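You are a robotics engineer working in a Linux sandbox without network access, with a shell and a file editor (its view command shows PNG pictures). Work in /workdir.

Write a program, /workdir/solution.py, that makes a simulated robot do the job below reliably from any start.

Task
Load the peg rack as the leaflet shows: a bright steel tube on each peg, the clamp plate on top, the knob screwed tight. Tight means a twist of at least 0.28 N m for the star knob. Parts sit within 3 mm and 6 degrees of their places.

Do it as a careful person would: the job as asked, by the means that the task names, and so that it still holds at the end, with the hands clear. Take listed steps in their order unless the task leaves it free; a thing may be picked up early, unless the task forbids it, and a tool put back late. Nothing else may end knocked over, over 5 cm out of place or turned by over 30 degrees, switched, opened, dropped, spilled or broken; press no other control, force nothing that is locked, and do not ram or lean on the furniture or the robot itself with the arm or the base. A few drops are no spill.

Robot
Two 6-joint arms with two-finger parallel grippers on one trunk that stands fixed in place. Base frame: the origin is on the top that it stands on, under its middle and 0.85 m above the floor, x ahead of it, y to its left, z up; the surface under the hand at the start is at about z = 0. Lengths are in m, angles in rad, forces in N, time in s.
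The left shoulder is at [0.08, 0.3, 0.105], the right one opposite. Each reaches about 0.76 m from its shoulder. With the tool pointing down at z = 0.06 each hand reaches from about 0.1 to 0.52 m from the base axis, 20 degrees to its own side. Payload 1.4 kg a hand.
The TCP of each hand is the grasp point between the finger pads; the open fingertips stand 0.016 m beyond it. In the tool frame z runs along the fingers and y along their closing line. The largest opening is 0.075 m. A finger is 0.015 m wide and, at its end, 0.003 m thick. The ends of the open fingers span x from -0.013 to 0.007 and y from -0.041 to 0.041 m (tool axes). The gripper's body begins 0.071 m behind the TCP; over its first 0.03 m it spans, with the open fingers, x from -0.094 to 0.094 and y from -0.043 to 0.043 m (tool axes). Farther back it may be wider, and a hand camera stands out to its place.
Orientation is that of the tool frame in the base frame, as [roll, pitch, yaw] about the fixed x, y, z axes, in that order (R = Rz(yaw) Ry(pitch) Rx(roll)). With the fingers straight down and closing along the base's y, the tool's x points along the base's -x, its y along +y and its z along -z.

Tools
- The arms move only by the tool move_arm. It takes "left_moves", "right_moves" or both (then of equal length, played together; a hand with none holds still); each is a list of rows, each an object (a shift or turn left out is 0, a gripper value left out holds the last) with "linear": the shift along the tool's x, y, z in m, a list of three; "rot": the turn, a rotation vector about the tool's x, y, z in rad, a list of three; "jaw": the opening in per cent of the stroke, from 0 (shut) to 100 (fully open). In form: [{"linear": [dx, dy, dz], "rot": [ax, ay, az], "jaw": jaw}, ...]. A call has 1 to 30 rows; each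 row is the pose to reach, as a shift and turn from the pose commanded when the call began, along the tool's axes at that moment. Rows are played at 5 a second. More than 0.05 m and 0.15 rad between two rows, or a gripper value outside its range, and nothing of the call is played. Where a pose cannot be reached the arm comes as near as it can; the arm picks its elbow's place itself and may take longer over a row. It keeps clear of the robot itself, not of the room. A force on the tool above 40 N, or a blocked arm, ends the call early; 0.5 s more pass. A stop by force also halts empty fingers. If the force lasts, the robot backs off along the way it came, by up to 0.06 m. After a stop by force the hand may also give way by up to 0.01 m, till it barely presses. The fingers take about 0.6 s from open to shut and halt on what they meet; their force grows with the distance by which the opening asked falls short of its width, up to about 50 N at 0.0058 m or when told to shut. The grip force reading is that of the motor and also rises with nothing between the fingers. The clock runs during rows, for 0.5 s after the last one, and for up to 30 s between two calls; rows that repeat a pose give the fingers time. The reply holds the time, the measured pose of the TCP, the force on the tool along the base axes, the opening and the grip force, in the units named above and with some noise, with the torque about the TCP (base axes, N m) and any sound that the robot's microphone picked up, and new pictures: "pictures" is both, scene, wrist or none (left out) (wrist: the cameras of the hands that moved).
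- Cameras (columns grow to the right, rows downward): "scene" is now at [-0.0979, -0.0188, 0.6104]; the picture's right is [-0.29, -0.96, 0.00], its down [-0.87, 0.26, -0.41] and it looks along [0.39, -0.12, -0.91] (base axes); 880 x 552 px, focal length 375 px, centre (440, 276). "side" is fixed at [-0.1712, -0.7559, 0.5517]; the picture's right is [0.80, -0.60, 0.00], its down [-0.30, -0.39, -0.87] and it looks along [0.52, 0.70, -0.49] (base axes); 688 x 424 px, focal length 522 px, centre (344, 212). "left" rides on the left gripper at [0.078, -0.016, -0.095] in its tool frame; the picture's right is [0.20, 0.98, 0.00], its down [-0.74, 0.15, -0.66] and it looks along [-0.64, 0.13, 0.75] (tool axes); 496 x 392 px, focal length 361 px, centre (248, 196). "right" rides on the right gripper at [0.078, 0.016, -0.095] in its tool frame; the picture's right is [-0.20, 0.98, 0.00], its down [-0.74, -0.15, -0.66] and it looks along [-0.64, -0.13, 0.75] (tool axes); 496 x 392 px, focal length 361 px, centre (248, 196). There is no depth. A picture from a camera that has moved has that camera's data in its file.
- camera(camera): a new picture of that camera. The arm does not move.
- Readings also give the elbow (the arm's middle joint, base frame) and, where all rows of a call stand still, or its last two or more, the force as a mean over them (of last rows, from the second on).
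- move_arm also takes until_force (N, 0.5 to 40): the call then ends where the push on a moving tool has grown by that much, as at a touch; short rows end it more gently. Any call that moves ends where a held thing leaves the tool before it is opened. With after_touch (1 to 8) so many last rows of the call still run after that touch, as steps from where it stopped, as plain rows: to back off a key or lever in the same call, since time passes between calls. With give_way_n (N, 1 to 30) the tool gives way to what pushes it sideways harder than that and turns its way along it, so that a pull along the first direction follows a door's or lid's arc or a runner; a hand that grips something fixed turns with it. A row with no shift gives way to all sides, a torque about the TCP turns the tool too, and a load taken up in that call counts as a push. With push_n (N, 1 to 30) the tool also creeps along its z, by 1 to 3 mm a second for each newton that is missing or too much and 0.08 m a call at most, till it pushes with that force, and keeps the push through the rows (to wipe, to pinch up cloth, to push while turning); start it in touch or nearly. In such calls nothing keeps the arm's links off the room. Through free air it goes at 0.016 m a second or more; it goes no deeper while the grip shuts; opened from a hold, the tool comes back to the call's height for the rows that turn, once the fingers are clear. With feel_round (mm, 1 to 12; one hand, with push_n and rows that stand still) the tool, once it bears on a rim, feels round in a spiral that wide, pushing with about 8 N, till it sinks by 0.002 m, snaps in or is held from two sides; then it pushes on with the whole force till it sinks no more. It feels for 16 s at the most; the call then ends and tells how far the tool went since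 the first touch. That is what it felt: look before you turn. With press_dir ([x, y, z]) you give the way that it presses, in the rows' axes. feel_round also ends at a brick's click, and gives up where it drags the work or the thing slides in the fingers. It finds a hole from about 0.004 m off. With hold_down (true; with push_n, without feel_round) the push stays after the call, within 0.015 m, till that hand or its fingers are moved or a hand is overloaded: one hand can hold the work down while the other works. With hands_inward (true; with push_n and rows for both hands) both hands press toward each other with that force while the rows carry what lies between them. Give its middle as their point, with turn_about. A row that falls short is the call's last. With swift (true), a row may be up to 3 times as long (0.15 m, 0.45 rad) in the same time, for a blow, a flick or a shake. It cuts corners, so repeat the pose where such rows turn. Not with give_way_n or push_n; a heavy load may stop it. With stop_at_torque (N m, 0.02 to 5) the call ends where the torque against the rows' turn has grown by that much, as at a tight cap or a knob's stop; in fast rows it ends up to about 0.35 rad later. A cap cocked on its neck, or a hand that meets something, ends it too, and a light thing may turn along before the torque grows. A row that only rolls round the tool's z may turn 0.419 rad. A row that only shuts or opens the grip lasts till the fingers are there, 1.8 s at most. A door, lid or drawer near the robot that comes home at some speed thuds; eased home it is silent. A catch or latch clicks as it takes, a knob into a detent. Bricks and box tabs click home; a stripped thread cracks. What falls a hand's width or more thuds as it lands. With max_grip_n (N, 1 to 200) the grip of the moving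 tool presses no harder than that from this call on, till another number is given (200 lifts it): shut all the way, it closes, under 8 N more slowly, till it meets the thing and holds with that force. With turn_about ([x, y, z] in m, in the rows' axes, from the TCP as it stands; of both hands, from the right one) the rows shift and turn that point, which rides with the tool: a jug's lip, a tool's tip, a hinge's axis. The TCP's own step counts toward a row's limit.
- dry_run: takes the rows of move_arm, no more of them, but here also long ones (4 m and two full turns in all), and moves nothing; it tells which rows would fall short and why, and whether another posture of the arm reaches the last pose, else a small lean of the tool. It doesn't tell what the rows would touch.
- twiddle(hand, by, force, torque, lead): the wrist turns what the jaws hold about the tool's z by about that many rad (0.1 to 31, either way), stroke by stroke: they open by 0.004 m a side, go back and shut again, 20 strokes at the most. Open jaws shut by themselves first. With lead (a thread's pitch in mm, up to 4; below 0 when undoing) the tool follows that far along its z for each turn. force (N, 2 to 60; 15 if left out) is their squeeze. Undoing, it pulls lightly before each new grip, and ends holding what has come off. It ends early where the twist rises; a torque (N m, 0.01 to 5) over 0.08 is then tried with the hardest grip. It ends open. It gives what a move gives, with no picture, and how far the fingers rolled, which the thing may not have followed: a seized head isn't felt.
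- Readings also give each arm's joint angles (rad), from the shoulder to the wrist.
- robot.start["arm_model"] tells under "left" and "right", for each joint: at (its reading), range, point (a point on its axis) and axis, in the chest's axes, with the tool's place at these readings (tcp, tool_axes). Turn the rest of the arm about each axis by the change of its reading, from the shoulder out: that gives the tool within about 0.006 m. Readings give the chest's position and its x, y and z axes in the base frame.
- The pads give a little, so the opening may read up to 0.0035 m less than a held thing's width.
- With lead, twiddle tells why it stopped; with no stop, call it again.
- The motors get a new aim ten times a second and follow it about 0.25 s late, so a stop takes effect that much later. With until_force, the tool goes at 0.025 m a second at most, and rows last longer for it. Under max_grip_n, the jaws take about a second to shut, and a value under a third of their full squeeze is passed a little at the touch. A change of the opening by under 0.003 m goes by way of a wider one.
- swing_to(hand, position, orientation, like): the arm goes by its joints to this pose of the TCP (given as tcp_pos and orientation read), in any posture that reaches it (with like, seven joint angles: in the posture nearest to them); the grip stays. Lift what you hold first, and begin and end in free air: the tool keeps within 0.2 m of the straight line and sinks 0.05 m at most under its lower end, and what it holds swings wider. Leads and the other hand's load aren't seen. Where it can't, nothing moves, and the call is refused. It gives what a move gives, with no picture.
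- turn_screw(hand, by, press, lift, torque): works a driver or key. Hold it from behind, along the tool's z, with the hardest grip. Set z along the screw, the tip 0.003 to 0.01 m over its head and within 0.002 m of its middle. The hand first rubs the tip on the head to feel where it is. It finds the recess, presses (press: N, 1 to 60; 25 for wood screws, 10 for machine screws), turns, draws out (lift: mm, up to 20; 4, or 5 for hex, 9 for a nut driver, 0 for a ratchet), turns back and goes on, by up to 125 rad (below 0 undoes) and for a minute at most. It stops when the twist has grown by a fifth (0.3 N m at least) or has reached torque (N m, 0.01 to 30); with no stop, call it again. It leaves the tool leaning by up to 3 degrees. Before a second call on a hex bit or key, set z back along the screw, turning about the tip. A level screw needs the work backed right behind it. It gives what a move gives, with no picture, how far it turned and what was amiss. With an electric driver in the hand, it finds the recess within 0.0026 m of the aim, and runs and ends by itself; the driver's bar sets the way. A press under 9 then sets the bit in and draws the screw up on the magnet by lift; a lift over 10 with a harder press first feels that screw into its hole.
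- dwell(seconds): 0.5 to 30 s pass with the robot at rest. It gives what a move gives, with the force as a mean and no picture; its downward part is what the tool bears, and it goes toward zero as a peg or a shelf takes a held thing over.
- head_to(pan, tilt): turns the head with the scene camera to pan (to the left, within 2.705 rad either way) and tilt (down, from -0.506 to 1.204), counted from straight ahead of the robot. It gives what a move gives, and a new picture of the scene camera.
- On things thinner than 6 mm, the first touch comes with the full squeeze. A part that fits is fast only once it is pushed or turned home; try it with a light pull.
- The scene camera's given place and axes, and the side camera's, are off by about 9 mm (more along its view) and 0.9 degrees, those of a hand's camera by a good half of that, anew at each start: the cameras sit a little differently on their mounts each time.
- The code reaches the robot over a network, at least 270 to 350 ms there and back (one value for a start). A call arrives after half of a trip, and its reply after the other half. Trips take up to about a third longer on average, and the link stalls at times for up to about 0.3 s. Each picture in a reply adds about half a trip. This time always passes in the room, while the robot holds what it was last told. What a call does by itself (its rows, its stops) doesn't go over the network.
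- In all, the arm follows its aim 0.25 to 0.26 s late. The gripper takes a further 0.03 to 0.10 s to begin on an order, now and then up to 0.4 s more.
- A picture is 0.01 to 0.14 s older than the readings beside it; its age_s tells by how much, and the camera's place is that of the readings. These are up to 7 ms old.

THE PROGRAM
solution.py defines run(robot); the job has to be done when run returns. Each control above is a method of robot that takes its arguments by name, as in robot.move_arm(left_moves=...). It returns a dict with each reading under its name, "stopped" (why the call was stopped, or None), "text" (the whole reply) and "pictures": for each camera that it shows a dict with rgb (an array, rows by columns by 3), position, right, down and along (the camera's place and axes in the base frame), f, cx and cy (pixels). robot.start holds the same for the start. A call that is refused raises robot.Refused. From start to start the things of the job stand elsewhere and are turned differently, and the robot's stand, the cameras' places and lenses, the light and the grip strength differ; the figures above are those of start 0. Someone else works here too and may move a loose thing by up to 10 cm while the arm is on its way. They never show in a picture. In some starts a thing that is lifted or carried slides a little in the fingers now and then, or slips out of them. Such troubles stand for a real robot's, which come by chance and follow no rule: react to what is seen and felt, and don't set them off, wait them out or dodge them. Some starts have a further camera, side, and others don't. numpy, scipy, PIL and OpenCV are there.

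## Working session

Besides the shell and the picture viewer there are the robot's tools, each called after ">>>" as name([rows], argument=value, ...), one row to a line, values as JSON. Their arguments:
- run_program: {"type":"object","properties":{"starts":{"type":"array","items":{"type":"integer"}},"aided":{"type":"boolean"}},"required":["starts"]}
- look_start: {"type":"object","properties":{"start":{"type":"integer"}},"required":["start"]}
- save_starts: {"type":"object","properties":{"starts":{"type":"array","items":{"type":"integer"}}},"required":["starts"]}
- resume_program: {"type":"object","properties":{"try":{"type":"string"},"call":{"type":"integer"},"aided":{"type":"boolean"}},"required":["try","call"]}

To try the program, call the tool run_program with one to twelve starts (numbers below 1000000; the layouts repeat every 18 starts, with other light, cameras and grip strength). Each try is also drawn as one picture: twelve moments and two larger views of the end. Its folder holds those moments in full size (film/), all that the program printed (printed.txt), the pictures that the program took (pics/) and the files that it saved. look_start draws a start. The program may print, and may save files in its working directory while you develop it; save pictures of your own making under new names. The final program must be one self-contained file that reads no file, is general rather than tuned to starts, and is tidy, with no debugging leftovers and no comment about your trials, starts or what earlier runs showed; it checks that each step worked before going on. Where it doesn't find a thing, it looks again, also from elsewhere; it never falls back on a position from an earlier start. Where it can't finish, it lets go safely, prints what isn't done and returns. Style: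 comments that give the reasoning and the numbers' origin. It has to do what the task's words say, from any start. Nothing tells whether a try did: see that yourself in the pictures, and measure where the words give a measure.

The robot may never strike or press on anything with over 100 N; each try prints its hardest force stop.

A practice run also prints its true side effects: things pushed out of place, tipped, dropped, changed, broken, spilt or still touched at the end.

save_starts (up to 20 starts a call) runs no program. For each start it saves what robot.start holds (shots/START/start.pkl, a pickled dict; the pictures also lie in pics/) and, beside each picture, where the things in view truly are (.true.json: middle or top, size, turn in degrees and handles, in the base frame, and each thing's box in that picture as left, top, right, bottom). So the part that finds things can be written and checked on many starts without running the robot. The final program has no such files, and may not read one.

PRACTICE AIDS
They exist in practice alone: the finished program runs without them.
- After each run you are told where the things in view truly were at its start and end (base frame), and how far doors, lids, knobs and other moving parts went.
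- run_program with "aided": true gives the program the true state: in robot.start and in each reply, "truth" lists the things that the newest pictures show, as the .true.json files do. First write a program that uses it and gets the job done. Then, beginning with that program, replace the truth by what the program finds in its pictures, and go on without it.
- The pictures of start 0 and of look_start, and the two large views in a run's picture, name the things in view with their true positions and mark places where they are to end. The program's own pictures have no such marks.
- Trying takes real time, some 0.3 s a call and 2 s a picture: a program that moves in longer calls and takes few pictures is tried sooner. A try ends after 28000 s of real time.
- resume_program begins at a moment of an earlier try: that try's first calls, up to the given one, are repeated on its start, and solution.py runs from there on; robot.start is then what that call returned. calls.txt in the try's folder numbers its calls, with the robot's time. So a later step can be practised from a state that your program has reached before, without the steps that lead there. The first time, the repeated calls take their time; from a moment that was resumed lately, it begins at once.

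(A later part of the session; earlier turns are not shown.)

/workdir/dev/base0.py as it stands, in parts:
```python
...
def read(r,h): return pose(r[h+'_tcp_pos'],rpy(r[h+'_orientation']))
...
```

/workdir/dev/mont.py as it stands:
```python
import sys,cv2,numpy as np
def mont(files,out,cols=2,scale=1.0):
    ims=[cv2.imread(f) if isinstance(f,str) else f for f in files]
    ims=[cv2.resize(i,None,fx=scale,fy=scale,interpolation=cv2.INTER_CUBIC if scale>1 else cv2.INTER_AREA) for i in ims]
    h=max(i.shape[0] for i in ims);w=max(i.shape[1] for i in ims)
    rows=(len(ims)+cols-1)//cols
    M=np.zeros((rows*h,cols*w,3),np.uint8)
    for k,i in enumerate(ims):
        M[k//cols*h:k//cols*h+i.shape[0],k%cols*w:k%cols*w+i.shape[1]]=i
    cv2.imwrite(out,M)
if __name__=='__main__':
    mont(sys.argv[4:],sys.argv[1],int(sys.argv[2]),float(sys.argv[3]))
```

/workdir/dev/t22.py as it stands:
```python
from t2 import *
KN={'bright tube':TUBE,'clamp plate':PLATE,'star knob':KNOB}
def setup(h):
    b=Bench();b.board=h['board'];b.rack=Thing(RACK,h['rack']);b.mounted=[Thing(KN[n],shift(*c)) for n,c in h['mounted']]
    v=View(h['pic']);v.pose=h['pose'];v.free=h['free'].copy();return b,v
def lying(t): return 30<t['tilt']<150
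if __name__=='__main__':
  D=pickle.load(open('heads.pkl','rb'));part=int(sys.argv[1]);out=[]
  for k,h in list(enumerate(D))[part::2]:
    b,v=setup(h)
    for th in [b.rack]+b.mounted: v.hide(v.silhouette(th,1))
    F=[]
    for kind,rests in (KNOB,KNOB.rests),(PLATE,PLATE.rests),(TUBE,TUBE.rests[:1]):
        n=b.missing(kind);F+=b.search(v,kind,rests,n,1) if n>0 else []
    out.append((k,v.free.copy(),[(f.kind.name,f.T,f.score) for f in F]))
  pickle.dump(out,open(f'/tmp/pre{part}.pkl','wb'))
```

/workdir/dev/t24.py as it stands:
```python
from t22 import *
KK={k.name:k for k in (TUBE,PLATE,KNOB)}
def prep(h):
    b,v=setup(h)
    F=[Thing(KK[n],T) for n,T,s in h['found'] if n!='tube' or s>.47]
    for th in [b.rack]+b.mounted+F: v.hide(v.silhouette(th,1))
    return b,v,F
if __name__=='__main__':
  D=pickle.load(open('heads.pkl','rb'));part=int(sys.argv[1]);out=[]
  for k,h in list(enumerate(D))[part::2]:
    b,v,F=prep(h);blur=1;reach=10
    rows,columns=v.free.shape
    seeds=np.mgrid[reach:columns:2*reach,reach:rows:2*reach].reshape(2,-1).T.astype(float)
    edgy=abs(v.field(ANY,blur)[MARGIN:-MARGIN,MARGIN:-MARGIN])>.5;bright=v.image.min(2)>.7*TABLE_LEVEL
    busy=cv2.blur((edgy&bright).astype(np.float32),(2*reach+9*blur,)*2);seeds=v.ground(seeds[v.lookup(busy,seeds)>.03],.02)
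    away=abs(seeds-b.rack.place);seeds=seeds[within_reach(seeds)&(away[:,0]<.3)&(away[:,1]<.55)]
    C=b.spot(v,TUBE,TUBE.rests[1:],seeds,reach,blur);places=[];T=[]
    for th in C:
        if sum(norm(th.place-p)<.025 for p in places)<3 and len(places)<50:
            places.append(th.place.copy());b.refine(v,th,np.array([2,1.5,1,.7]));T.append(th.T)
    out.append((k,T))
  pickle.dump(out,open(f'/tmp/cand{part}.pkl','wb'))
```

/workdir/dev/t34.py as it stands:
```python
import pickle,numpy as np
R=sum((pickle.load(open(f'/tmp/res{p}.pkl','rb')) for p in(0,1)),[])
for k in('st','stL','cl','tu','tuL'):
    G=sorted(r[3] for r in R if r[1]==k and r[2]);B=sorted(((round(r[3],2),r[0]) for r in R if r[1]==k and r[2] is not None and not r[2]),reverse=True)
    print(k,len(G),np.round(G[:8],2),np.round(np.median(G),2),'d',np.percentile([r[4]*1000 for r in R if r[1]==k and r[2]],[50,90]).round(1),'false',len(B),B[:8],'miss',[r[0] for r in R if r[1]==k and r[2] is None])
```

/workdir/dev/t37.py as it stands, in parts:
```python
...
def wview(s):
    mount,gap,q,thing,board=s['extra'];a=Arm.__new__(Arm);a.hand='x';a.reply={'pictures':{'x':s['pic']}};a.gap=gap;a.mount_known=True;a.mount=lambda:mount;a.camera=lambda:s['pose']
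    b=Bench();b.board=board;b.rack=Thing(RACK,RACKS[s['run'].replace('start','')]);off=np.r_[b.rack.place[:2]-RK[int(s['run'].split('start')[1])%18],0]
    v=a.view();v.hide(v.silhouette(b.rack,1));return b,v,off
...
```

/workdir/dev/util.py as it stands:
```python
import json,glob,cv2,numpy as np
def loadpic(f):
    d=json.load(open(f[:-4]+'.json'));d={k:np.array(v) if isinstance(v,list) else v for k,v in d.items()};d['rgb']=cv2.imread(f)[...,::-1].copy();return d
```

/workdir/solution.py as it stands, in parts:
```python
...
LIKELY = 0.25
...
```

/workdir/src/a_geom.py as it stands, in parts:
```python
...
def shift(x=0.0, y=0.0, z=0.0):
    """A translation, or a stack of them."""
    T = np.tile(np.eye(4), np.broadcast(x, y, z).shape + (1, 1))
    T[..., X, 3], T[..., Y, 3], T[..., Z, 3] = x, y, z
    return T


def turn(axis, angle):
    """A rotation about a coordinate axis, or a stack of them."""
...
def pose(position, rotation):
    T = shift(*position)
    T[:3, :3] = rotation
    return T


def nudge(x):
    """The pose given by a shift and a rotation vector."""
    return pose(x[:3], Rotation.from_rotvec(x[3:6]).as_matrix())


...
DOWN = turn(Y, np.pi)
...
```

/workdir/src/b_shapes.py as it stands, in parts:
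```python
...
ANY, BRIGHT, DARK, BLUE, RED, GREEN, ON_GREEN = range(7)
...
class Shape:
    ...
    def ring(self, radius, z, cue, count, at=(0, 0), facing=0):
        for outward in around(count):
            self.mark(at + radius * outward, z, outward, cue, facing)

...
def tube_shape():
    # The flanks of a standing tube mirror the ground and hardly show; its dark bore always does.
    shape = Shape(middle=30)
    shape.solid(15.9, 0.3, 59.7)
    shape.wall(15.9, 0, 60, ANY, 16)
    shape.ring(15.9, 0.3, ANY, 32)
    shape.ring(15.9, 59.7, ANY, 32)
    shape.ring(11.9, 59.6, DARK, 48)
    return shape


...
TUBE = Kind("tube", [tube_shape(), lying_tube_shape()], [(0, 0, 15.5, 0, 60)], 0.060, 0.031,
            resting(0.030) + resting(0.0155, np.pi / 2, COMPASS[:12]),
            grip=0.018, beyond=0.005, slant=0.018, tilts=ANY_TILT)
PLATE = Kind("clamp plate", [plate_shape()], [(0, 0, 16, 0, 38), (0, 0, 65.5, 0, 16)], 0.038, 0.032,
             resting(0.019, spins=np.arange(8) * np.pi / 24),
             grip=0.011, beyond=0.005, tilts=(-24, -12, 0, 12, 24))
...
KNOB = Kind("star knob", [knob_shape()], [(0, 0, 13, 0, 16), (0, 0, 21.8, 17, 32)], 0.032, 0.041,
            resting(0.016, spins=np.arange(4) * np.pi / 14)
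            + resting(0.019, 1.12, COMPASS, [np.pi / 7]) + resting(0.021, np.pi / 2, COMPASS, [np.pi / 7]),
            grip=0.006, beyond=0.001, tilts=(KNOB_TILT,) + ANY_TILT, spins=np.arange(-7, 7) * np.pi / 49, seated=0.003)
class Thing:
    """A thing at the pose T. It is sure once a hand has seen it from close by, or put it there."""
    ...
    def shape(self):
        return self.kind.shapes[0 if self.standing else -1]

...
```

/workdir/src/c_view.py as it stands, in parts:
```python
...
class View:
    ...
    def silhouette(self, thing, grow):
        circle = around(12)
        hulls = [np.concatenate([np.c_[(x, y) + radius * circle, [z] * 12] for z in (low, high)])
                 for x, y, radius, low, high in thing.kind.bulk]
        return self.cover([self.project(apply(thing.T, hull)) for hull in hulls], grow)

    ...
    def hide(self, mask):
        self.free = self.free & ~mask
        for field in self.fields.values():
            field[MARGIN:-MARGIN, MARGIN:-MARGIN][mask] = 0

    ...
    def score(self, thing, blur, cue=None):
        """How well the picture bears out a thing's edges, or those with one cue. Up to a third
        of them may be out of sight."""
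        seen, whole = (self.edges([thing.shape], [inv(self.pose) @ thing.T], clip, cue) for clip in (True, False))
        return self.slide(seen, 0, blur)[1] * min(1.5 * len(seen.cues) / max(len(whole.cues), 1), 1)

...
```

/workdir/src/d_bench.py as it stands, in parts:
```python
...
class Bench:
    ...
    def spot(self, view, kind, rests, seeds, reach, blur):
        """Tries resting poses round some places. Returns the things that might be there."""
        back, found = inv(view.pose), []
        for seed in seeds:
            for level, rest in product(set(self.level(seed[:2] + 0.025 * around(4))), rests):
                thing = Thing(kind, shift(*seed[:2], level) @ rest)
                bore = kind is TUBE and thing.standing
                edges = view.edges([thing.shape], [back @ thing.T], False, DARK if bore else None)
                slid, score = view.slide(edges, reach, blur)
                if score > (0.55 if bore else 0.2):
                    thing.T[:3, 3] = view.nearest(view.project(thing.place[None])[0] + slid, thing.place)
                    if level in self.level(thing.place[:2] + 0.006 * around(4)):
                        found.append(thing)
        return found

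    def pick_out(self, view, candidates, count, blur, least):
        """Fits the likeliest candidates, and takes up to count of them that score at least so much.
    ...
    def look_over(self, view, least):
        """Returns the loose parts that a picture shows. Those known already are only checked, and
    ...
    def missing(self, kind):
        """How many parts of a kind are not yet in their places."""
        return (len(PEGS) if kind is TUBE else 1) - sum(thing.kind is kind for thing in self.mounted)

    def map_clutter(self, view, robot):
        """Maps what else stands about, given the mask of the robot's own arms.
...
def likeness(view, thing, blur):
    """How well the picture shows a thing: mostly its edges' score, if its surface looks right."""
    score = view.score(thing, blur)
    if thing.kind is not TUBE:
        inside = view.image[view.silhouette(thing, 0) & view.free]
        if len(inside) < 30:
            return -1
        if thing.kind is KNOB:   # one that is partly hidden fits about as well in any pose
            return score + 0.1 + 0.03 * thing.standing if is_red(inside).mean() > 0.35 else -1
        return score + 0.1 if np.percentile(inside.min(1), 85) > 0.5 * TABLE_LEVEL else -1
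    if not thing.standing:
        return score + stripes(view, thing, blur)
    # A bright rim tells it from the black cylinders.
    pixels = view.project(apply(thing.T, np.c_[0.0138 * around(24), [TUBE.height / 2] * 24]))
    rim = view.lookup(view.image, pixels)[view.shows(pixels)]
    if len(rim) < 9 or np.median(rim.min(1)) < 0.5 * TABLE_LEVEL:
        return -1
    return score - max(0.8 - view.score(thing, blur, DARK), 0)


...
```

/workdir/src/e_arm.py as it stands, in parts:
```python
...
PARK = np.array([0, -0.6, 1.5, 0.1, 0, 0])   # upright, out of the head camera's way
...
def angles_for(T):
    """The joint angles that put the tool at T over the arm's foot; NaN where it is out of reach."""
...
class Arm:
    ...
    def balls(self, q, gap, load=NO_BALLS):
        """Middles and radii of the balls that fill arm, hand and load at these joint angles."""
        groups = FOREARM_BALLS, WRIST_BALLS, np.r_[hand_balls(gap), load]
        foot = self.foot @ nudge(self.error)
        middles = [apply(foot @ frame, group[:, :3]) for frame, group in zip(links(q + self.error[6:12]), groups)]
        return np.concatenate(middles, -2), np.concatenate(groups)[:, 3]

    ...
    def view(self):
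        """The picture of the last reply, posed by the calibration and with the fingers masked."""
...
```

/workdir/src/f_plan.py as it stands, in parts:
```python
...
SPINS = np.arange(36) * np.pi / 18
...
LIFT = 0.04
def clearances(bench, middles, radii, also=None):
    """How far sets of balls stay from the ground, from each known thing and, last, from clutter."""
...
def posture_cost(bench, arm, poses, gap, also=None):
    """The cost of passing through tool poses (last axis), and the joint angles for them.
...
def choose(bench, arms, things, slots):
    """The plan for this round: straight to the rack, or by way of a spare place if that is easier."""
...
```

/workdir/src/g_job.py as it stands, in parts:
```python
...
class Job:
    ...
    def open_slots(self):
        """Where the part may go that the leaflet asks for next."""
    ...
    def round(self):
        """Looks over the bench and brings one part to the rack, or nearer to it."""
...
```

```bash
cd /workdir/dev; pgrep -af t33; export OMP_NUM_THREADS=1 OPENBLAS_NUM_THREADS=1; cat > t40.py <<'E'
# planner on cached heads with true parts
from t24 import *
D=pickle.load(open('heads.pkl','rb'));H={h['id']:h for h in D}
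def bench(id):
    h=H[id];r=R();r.start=pickle.load(open(f'/workdir/shots/{h["s"]%18}/start.pkl','rb'));j=Job(r);b,v=setup(h);j.bench=b
    robot=~v.free;f='/tmp/loose_%s.pkl'%id.replace('/','_')
    try: b.loose=[Thing(KK[n],T) for n,T in pickle.load(open(f,'rb'))]
    except IOError: b.loose=b.look_over(v,LIKELY);pickle.dump([(t.kind.name,t.T) for t in b.loose],open(f,'wb'))
    b.map_clutter(v,robot)
    for a in j.arms:a.q=a.aim=PARK.copy()
    return j,b,v
def play(j,say=True):
    b=j.bench;tot=[]
    while b.missing(KNOB):
        t=time.time();slots=j.open_slots();kind=slots[0].kind;things=[x for x in b.loose if x.kind is kind]
        if not things: b.mounted.append(Thing(kind,slots[0].T));continue
        try: p=choose(b,j.arms,things,slots)
        except Setback as e: print(e,things[0].place,things[0].T[:3,2].round(1));b.mounted.append(Thing(kind,slots[0].T));b.loose.remove(things[0]);continue
        if not p.slot.on_rack or p.cost>1.2: print(' ',kind.name[:4],p.arm.hand[0],p.thing.place,p.thing.T[:3,2].round(1),'->' if p.slot.on_rack else 'SPARE',*((p.slot.T[:3,3].round(2),p.slot.T[:3,2].round(1)) if not p.slot.on_rack else ''),p.info,round(time.time()-t,1))
        b.loose.remove(p.thing);(b.mounted if p.slot.on_rack else b.loose).append(Thing(kind,p.slot.T))
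if __name__=='__main__':
    if len(sys.argv)<2: print([h for h in H if '/' in h])
    for id in sys.argv[1:]: print('==',id);play(bench(id)[0])
E
python3 t40.py
```

```text
['023_0/6', '023_0/140', '023_0/160', '023_0/174', '023_0/213', '023_5/6', '023_5/94', '023_5/114', '023_5/134', '023_8/6', '023_8/90', '023_8/110', '023_8/129', '023_8/180', '024_18/6', '024_18/102', '024_18/128', '024_18/164', '024_18/182', '024_18/201', '024_19/6', '024_19/209', '024_19/230', '024_19/247', '024_19/264', '024_19/284', '024_20/6', '024_20/155', '024_20/179', '024_20/200', '024_20/212', '024_20/225', '024_21/6', '024_21/68', '024_21/108', '024_21/126', '024_21/141', '024_21/160', '024_21/185', '024_21/198', '024_21/213', '024_21/230', '024_21/255', '024_22/6', '024_22/100', '024_22/123', '024_22/137', '024_22/156', '024_22/176', '024_22/215', '024_25/6', '024_25/156', '024_25/177', '024_25/193', '024_25/211', '024_27/6', '024_27/88', '024_27/107', '024_28/6', '024_28/88', '024_28/102', '024_28/118', '024_28/135', '024_28/156', '024_29/6', '024_29/106', '024_29/127', '024_29/147', '024_31/6', '024_31/105', '024_31/130', '024_31/147', '024_31/166', '024_31/186', '024_32/6', '024_32/101', '024_32/119', '024_34/6', '024_34/99', '024_34/113', '024_34/132', '024_34/155']
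```

```bash
cd /workdir/dev; export OMP_NUM_THREADS=1 OPENBLAS_NUM_THREADS=1; while pgrep -f t33.py >/dev/null; do sleep 5; done; python3 t34.py | sed 's/np.float64//g' | grep tu; python3 t40.py 024_29/147 024_32/119 024_34/155 > /tmp/a & python3 t40.py 024_25/211 024_27/107 024_28/156 024_19/284; wait; cat /tmp/a
```

```text
tu 202 [0.53 0.53 0.56 0.56 0.57 0.57 0.59 0.59] 0.71 d [1.9 4. ] false 1 [((0.55), '024_20/179')] miss []
tuL 77 [0.32 0.64 0.65 0.67 0.72 0.73 0.75 0.76] 1.02 d [2.3 3.8] false 32 [((0.54), '21'), ((0.4), '024_27/107'), ((0.37), '71'), ((0.35), '3'), ((0.34), '57'), ((0.34), '20'), ((0.3), '39'), ((0.29), '16')] miss []
== 024_25/211
  tube l [0.105 0.155 0.015] [1.  0.2 0. ] SPARE [0.22 0.18 0.03] [0.5 0.9 0. ] (5.33, 0.66, 0.39, -90) 4.2
  tube l [0.217 0.183 0.028] [0.5 0.9 0. ] SPARE [0.34 0.1  0.03] [0. 0. 1.] (3.09, 1.16, 0.14, -50) 2.2
  star r [ 0.174 -0.33   0.016] [-0.  0.  1.] -> (2.6, 2.21, 0.26, -5) 0.1
== 024_27/107
  tube r [ 0.34  -0.07   0.015] [-0.1  1.  -0. ] SPARE [ 0.24 -0.17  0.03] [-0.5  0.9  0. ] (5.46, 0.97, 0.54, -110) 4.3
  tube r [ 0.244 -0.168  0.028] [-0.5  0.9  0. ] SPARE [ 0.28 -0.29  0.04] [0. 0. 1.] (2.64, 0.94, 0.14, -50) 1.9
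  star r [ 0.3   -0.772  0.021] [ 0.1 -1.   0. ] SPARE [ 0.24 -0.57  0.03] [0.9 0.  0.4] (5.97, 1.41, 0.44, -110) 8.3
  star r [ 0.244 -0.568  0.031] [0.9 0.  0.4] SPARE [ 0.24 -0.57  0.03] [0. 0. 1.] (2.84, 0.73, 0.25, -50) 2.5
== 024_28/156
  tube r [ 0.409 -0.315  0.016] [ 1.  0. -0.] SPARE [ 0.28 -0.27  0.03] [-0.5  0.9  0. ] (5.76, 1.17, 0.39, -90) 3.9
  tube r [ 0.277 -0.266  0.028] [-0.5  0.9  0. ] SPARE [ 0.28 -0.29  0.04] [0. 0. 1.] (2.92, 1.16, 0.14, -50) 2.5
  star r [ 0.302 -0.771  0.016] [0. 0. 1.] SPARE [ 0.24 -0.57  0.03] [0. 0. 1.] (2.82, 0.72, 0.29, 18) 2.6
== 024_19/284
  star r [ 0.148 -0.393  0.019] [-0.3  0.8  0.4] SPARE [0.24 0.01 0.03] [-0.9 -0.5  0. ] (7.24, 2.66, 0.45, 90) 12.1
  star l [0.24  0.012 0.033] [-0.9 -0.5  0. ] SPARE [0.32 0.01 0.03] [0. 0. 1.] (2.89, 0.77, 0.25, -50) 3.8
== 024_29/147
no hand can bring the tube to the rack [0.168 0.303 0.015] [-0.7  0.7 -0. ]
== 024_32/119
  tube l [0.259 0.447 0.014] [ 0.  1. -0.] SPARE [0.22 0.22 0.04] [0. 0. 1.] (6.72, 5.0, 0.18, 50) 4.3
== 024_34/155
```

```bash
cd /workdir/dev; export OMP_NUM_THREADS=1 OPENBLAS_NUM_THREADS=1; python3 - <<'E'
import json
for s in range(18):
    T=json.load(open(f'/workdir/shots/{s}/pics/000_scene.true.json'))['things'];print(s,[(t['name'][:2],t['centre'][:2]) for t in T if t['name'] in('bright tube','star knob') and 20<t['tilt']<160],end='; ')
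E
cat > t41.py <<'E'
from t40 import *
j,b,v=bench(sys.argv[1]);th=[t for t in b.loose if t.kind is TUBE][0];T=th.T@turn(Z,np.arctan2(th.T[Z,Y],th.T[Z,X]));print(th.place,T[:3,2])
for a in j.arms:
  for skew in(0,15,-15,30,-30,45,-45):
    F=shift(*th.place)@turn(Z,np.radians(skew))@shift(*-th.place)@T
    tl=np.radians(np.arange(-140,141,10));G=shift(z=TUBE.grip-TUBE.slant*(1-np.cos(tl)))@turn(Y,tl)@DOWN@shift(z=-.005)
    tools=np.array([F,F@DOWN])[:,None,None]@turn(Z,SPINS)@G[:,None]
    poses=np.stack([tools,tools@shift(z=-.025),shift(z=LIFT)@tools,tools@shift(z=-.05)],-3);ok=(tools[...,2,2]<-.5)&(abs(tools[...,2,1])<.4);poses[~ok]=np.nan
    gap=.031/np.cos(np.radians(skew))+.02*abs(np.tan(np.radians(skew)))+.012
    c,q=posture_cost(b,a,poses,gap,th if skew==0 else None) if skew==0 else (b.loose.remove(th),posture_cost(b,a,poses,gap),b.loose.append(th))[1]
    kin=~np.isnan(q).any((-1,-2));k=np.unravel_index(c.argmin(),c.shape)
    s=''
    if kin.any():
        g=clearances(b,*a.balls(q[kin],gap)).min(-2);s=g[g[:,:2].min(1).argmax()][:2]
    print(a.hand,skew,'kin',kin.sum(),'ok',np.isfinite(c).sum(),round(c.min(),2),np.degrees(tl[k[1]]).round(),tools[k][2,1].round(2),s)
E
python3 t41.py 024_29/147
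```

```text
0 [('br', [0.406, 0.294])]; 1 [('br', [0.148, 0.094])]; 2 [('br', [0.357, 0.02])]; 3 [('br', [0.136, 0.185]), ('br', [0.191, 0.327])]; 4 [('br', [0.146, 0.053]), ('st', [0.178, -0.387])]; 5 []; 6 []; 7 [('br', [0.354, 0.161]), ('br', [0.112, 0.155])]; 8 []; 9 [('br', [0.333, -0.074]), ('st', [0.287, -0.77])]; 10 [('br', [0.407, -0.318]), ('br', [0.396, -0.146])]; 11 [('br', [0.167, 0.306]), ('br', [0.295, 0.333])]; 12 []; 13 [('br', [0.151, 0.019])]; 14 [('br', [0.27, 0.439])]; 15 []; 16 [('br', [0.152, 0.087])]; 17 [('br', [0.261, 0.32]), ('br', [0.149, 0.105])]; [0.168 0.303 0.015] [-0.725  0.688 -0.001]
left 0 kin 124 ok 2 3.14 -60.0 -0.0 [0.003 0.002]
left 15 kin 102 ok 2 2.81 -60.0 -0.0 [0.003 0.004]
left -15 kin 134 ok 2 2.6 120.0 -0.0 [0.003 0.002]
left 30 kin 80 ok 2 2.63 120.0 -0.0 [0.001 0.008]
left -30 kin 145 ok 6 2.34 120.0 -0.0 [0.003 0.002]
left 45 kin 68 ok 0 inf -140.0 -0.0 [-0.002  0.013]
left -45 kin 141 ok 2 3.28 130.0 0.0 [0.001 0.003]
right 0 kin 23 ok 0 inf -140.0 -0.0 [-0.004 -0.005]
right 15 kin 10 ok 0 inf -140.0 -0.0 [-0.005  0.013]
right -15 kin 13 ok 0 inf -140.0 -0.0 [-0.001 -0.015]
right 30 kin 0 ok 0 inf -140.0 -0.0 
right -30 kin 19 ok 0 inf -140.0 -0.0 [ 0.003 -0.011]
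right 45 kin 0 ok 0 inf -140.0 -0.0 
right -45 kin 21 ok 0 inf -140.0 -0.0 [-0.003 -0.003]
```

```bash
cd /workdir; export OMP_NUM_THREADS=1 OPENBLAS_NUM_THREADS=1; python3 - <<'E'
p='/workdir/src/d_bench.py';s=open(p).read()
s=s.replace('''                bore = kind is TUBE and thing.standing
''','''                bore = kind is TUBE and thing.standing and blur == 1   # all that shows well from afar
''').replace('''    return score - max(0.8 - view.score(thing, blur, DARK), 0)''','''    return score - max(0.8 - view.score(thing, blur, DARK), 0) * (blur == 1)''')
open(p,'w').write(s)
p='/workdir/src/b_shapes.py';s=open(p).read()
s=s.replace('''    shape.ring(11.9, 59.6, DARK, 48)
''','''    shape.ring(11.9, 59.6, DARK, 36)
    shape.ring(11.9, 59.6, ANY, 16)
''').replace("hardly show; its dark bore always does.","hardly show; its bore does, mostly as dark.")
open(p,'w').write(s)
E
cd dev; cat > t42.py <<'E'
from t37 import *
A=[]
for d in sorted(glob.glob('/workdir/runs/024_*')):
    A+=[dict(s,run=d.split('/')[-1]) for s in pickle.load(open(d+'/shots.pkl','rb')) if s['name']=='again' and s['truth']]
out=[];C=[]
for s in A[int(sys.argv[1])::2]:
    name,T=s['extra'][3]
    if T[2,2]<.9 and name=='tube': continue
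    b,v,off=wview(s);kind=KK[name] if 'KK' in globals() else {k.name:k for k in(TUBE,PLATE,KNOB)}[name]
    c=[(norm(t['centre']+off-T[:3,3]),k) for k,t in enumerate(s['truth']) if t['name'].endswith(name)]
    d,k=min(c+[(9,0)]);t=s['truth'][k]
    for u in s['truth']:
        if u['name']=='bright tube' and u['centre'][2]>.048: v.hide(v.silhouette(Thing(TUBE,shift(*(u['centre']+off))),1))
    F=b.pick_out(v,b.spot(v,kind,kind.rests,[T[:3,3]],36,2),1,2,-1);f=F[0] if F else None
    real=d<.025;e=(f.place-t['centre']-off) if f else np.ones(3)
    out.append((name,real,f.score if f else -1,norm(e[:2]),f and f.standing!=(20<t['tilt']<160)))
    if (real and (not f or norm(e[:2])>.006 or f.score<.5 or not out[-1][-1]) or f and not real and f.score>.3): print(s['run'],s['call'],out[-1],f and f.standing)
for n in('tube','clamp plate','star knob'):
    R_=[o for o in out if o[0]==n and o[1]];print(n,len(R_),np.round(sorted(o[2] for o in R_)[:8],2),np.percentile([o[3]*1000 for o in R_],[50,90,100]).round(1),np.round(sorted(o[2] for o in out if not o[1] and o[0]==n),2))
E
(python3 t42.py 0 > /tmp/a & python3 t42.py 1; wait; cat /tmp/a) | sed 's/np.float64//g; s/np.True_/T/g; s/np.False_/F/g' | cut -c1-150
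```

```text
024_start19 14 ('tube', T, (0.6366941856615471), (0.007155856830351049), T) True
024_start19 131 ('tube', T, (0.7396303047811178), (0.015555562942761619), T) True
024_start19 288 ('clamp plate', T, (0.9578333720624687), (0.012044543338615685), T) True
024_start19 331 ('star knob', T, (1.086466772617438), (0.013468621174085394), T) True
024_start31 82 ('tube', T, (0.8854153752326965), (0.006188481152144519), T) True
024_start31 187 ('clamp plate', T, (0.8869810279147083), (0.006219558250395017), T) True
024_start32 104 ('tube', T, (0.7688975994403545), (0.007099507551945983), T) True
tube 73 [0.62 0.64 0.66 0.68 0.68 0.69 0.69 0.69] [ 2.7  5.2 15.6] [-1 -1 -1]
clamp plate 7 [0.87 0.88 0.89 0.93 0.95 0.96 0.97] [ 2.7  8.5 12. ] []
star knob 7 [0.85 1.01 1.03 1.04 1.04 1.07 1.09] [ 3.9  8.7 13.5] []
024_start19 129 ('tube', T, (0.7166743422999526), (0.015896539352204166), T) True
024_start19 167 ('tube', T, (0.7985898690630299), (0.006473721195637622), T) True
024_start19 265 ('tube', T, (0.8237138905919584), (0.00678540457124209), T) True
024_start19 286 ('clamp plate', T, (0.9629009947484853), (0.01045504280707921), T) True
024_start19 317 ('star knob', T, (1.0834193065068494), (0.010553614969267877), T) True
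024_start19 330 ('star knob', T, (1.0873209713666867), (0.013385506840316334), T) True
024_start19 347 ('star knob', T, (1.084822246844952), (0.008340051576392322), T) True
024_start31 85 ('tube', T, (0.8977141841765373), (0.006056261394490546), T) True
024_start31 190 ('clamp plate', T, (0.8344066255814802), (0.006539576660745554), T) True
tube 73 [0.62 0.65 0.66 0.66 0.66 0.66 0.71 0.72] [ 2.5  4.9 15.9] [-1.   -1.    0.19]
clamp plate 7 [0.83 0.86 0.91 0.93 0.96 0.97 0.99] [ 2.4  8.1 10.5] []
star knob 7 [0.91 1.01 1.02 1.08 1.08 1.08 1.09] [ 4.3 11.7 13.4] []
```

```bash
cd /workdir/dev; python3 - <<'E'
from t2 import *
tr=pickle.load(open('/workdir/runs/024_start22/trail.pkl','rb'));foot=shift(.06,-.3);C=None
for k,(n,kw,r) in enumerate(tr,1):
    if n=='swing_to' and kw['hand']=='right': C=pose(kw['position'],Rotation.from_euler('xyz',kw['orientation']).as_matrix())
    elif 'right_moves' in kw and C is not None: row=kw['right_moves'][-1];C=C@nudge(np.r_[row['linear'],row['rot']])
    if k in(394,395,396,397,412,413,414): print(k,angles_for(inv(foot)@C),r['right_joint angles'],r['right_ft_torque'])
E
grep twist /workdir/runs/024_start22/log.txt | awk '{printf "%s:%s ",$1,$4}' | tail -c 500; echo; tail -12 /workdir/runs/024_start22/log.txt | cut -c1-150; cat /workdir/runs/024_start22/printed.txt | tail -3
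```

```text
394 [0.69  0.142 1.606 1.381 0.066 1.235] [0.698, 0.159, 0.0, 1.595, 1.368, 1.632, 1.216] [0.04, 0.16, 0.11]
395 [0.686 0.114 1.638 1.404 0.069 1.546] [0.693, 0.133, 0.0, 1.625, 1.389, 1.635, 1.511] [-0.28, 0.46, 0.3]
396 [0.701 0.099 1.655 1.417 0.048 1.722] [0.7, 0.119, 0.0, 1.641, 1.401, 1.632, 1.662] [-0.28, 0.45, 0.59]
397 [0.701 0.099 1.655 1.417 0.048 1.722] [0.698, 0.119, 0.0, 1.642, 1.398, 1.634, 1.669] [0.01, -0.03, 0.02]
412 [ 0.873  0.082  1.669  1.404 -0.102 -1.95 ] [0.876, 0.101, 0.0, 1.656, 1.412, 1.463, -1.958] [-0.22, 0.21, 0.1]
413 [ 0.89   0.116  1.636  1.401 -0.122 -1.872] [0.883, 0.105, 0.0, 1.655, 1.412, 1.457, -1.939] [0.41, 0.0, 0.64]
414 [ 0.89   0.116  1.636  1.401 -0.122 -1.872] [0.883, 0.103, 0.0, 1.655, 1.41, 1.461, -1.934] [0.02, 0.01, 0.01]
229:0.11 321:0.14 395:0.24 396:0.53 413:0.57 430:0.54 
420  1372 survey []
420  1372 route right 2 0.0452 0.47
422  1384 sight right x [ 1.6  1.5  0.  -0.8 -4.  -0.   0.   0.   0.   0.   0.   0. ] n [ 33  24  47  28   5  18  16 195  20] [0.67 0.89 0.81 0.43 0.5
422  1384 sight right x [  0.4   0.2   0.    0.8  -1.4  -0.5   0.3  -0.2   0.2   0.7   0.9 282.1] n [ 34  25  46  28   6  21  19 196  69] [0.69 0.93 0
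422  1384 seated [ 0.3 -0.2  0.2]
422  1384 route right 2 0.0247 0.3
424  1395 sight right x [-0.3  0.3  0.4 -2.3  0.7  0.8  0.   0.   0.   0.   0.   0. ] n [ 15  27   9   2   2   0  18 125  21] [0.94 0.93 0.69 0.67 0.3
430  1409 twist 0.54 tcp [276.5 -82.1 136.9] q5 -1.937 c-q [  3.  13.  -5. -29. -13.  73.] F [-0.3, -4.8, 0.4] M [-0.4, 0.45, 0.69] gap 0.0409  None
432  1413 sight right x [  0.5   0.5   0.8  -2.4   2.6  -1.1   0.4   0.1  -1.2   0.4   1.4 289.3] n [ 10  25   0   2  10  28   0 131  55] [0.91 0.83 0
432  1413 seated [ 0.4  0.1 -1.2]
432  1413 route right 2 0.016 0.67
434  1423 cpu 345
Setback: the right arm was stopped: it does not follow its rows
Setback: the right arm was stopped: it does not follow its rows
The rack is loaded and the knob is tight.
```

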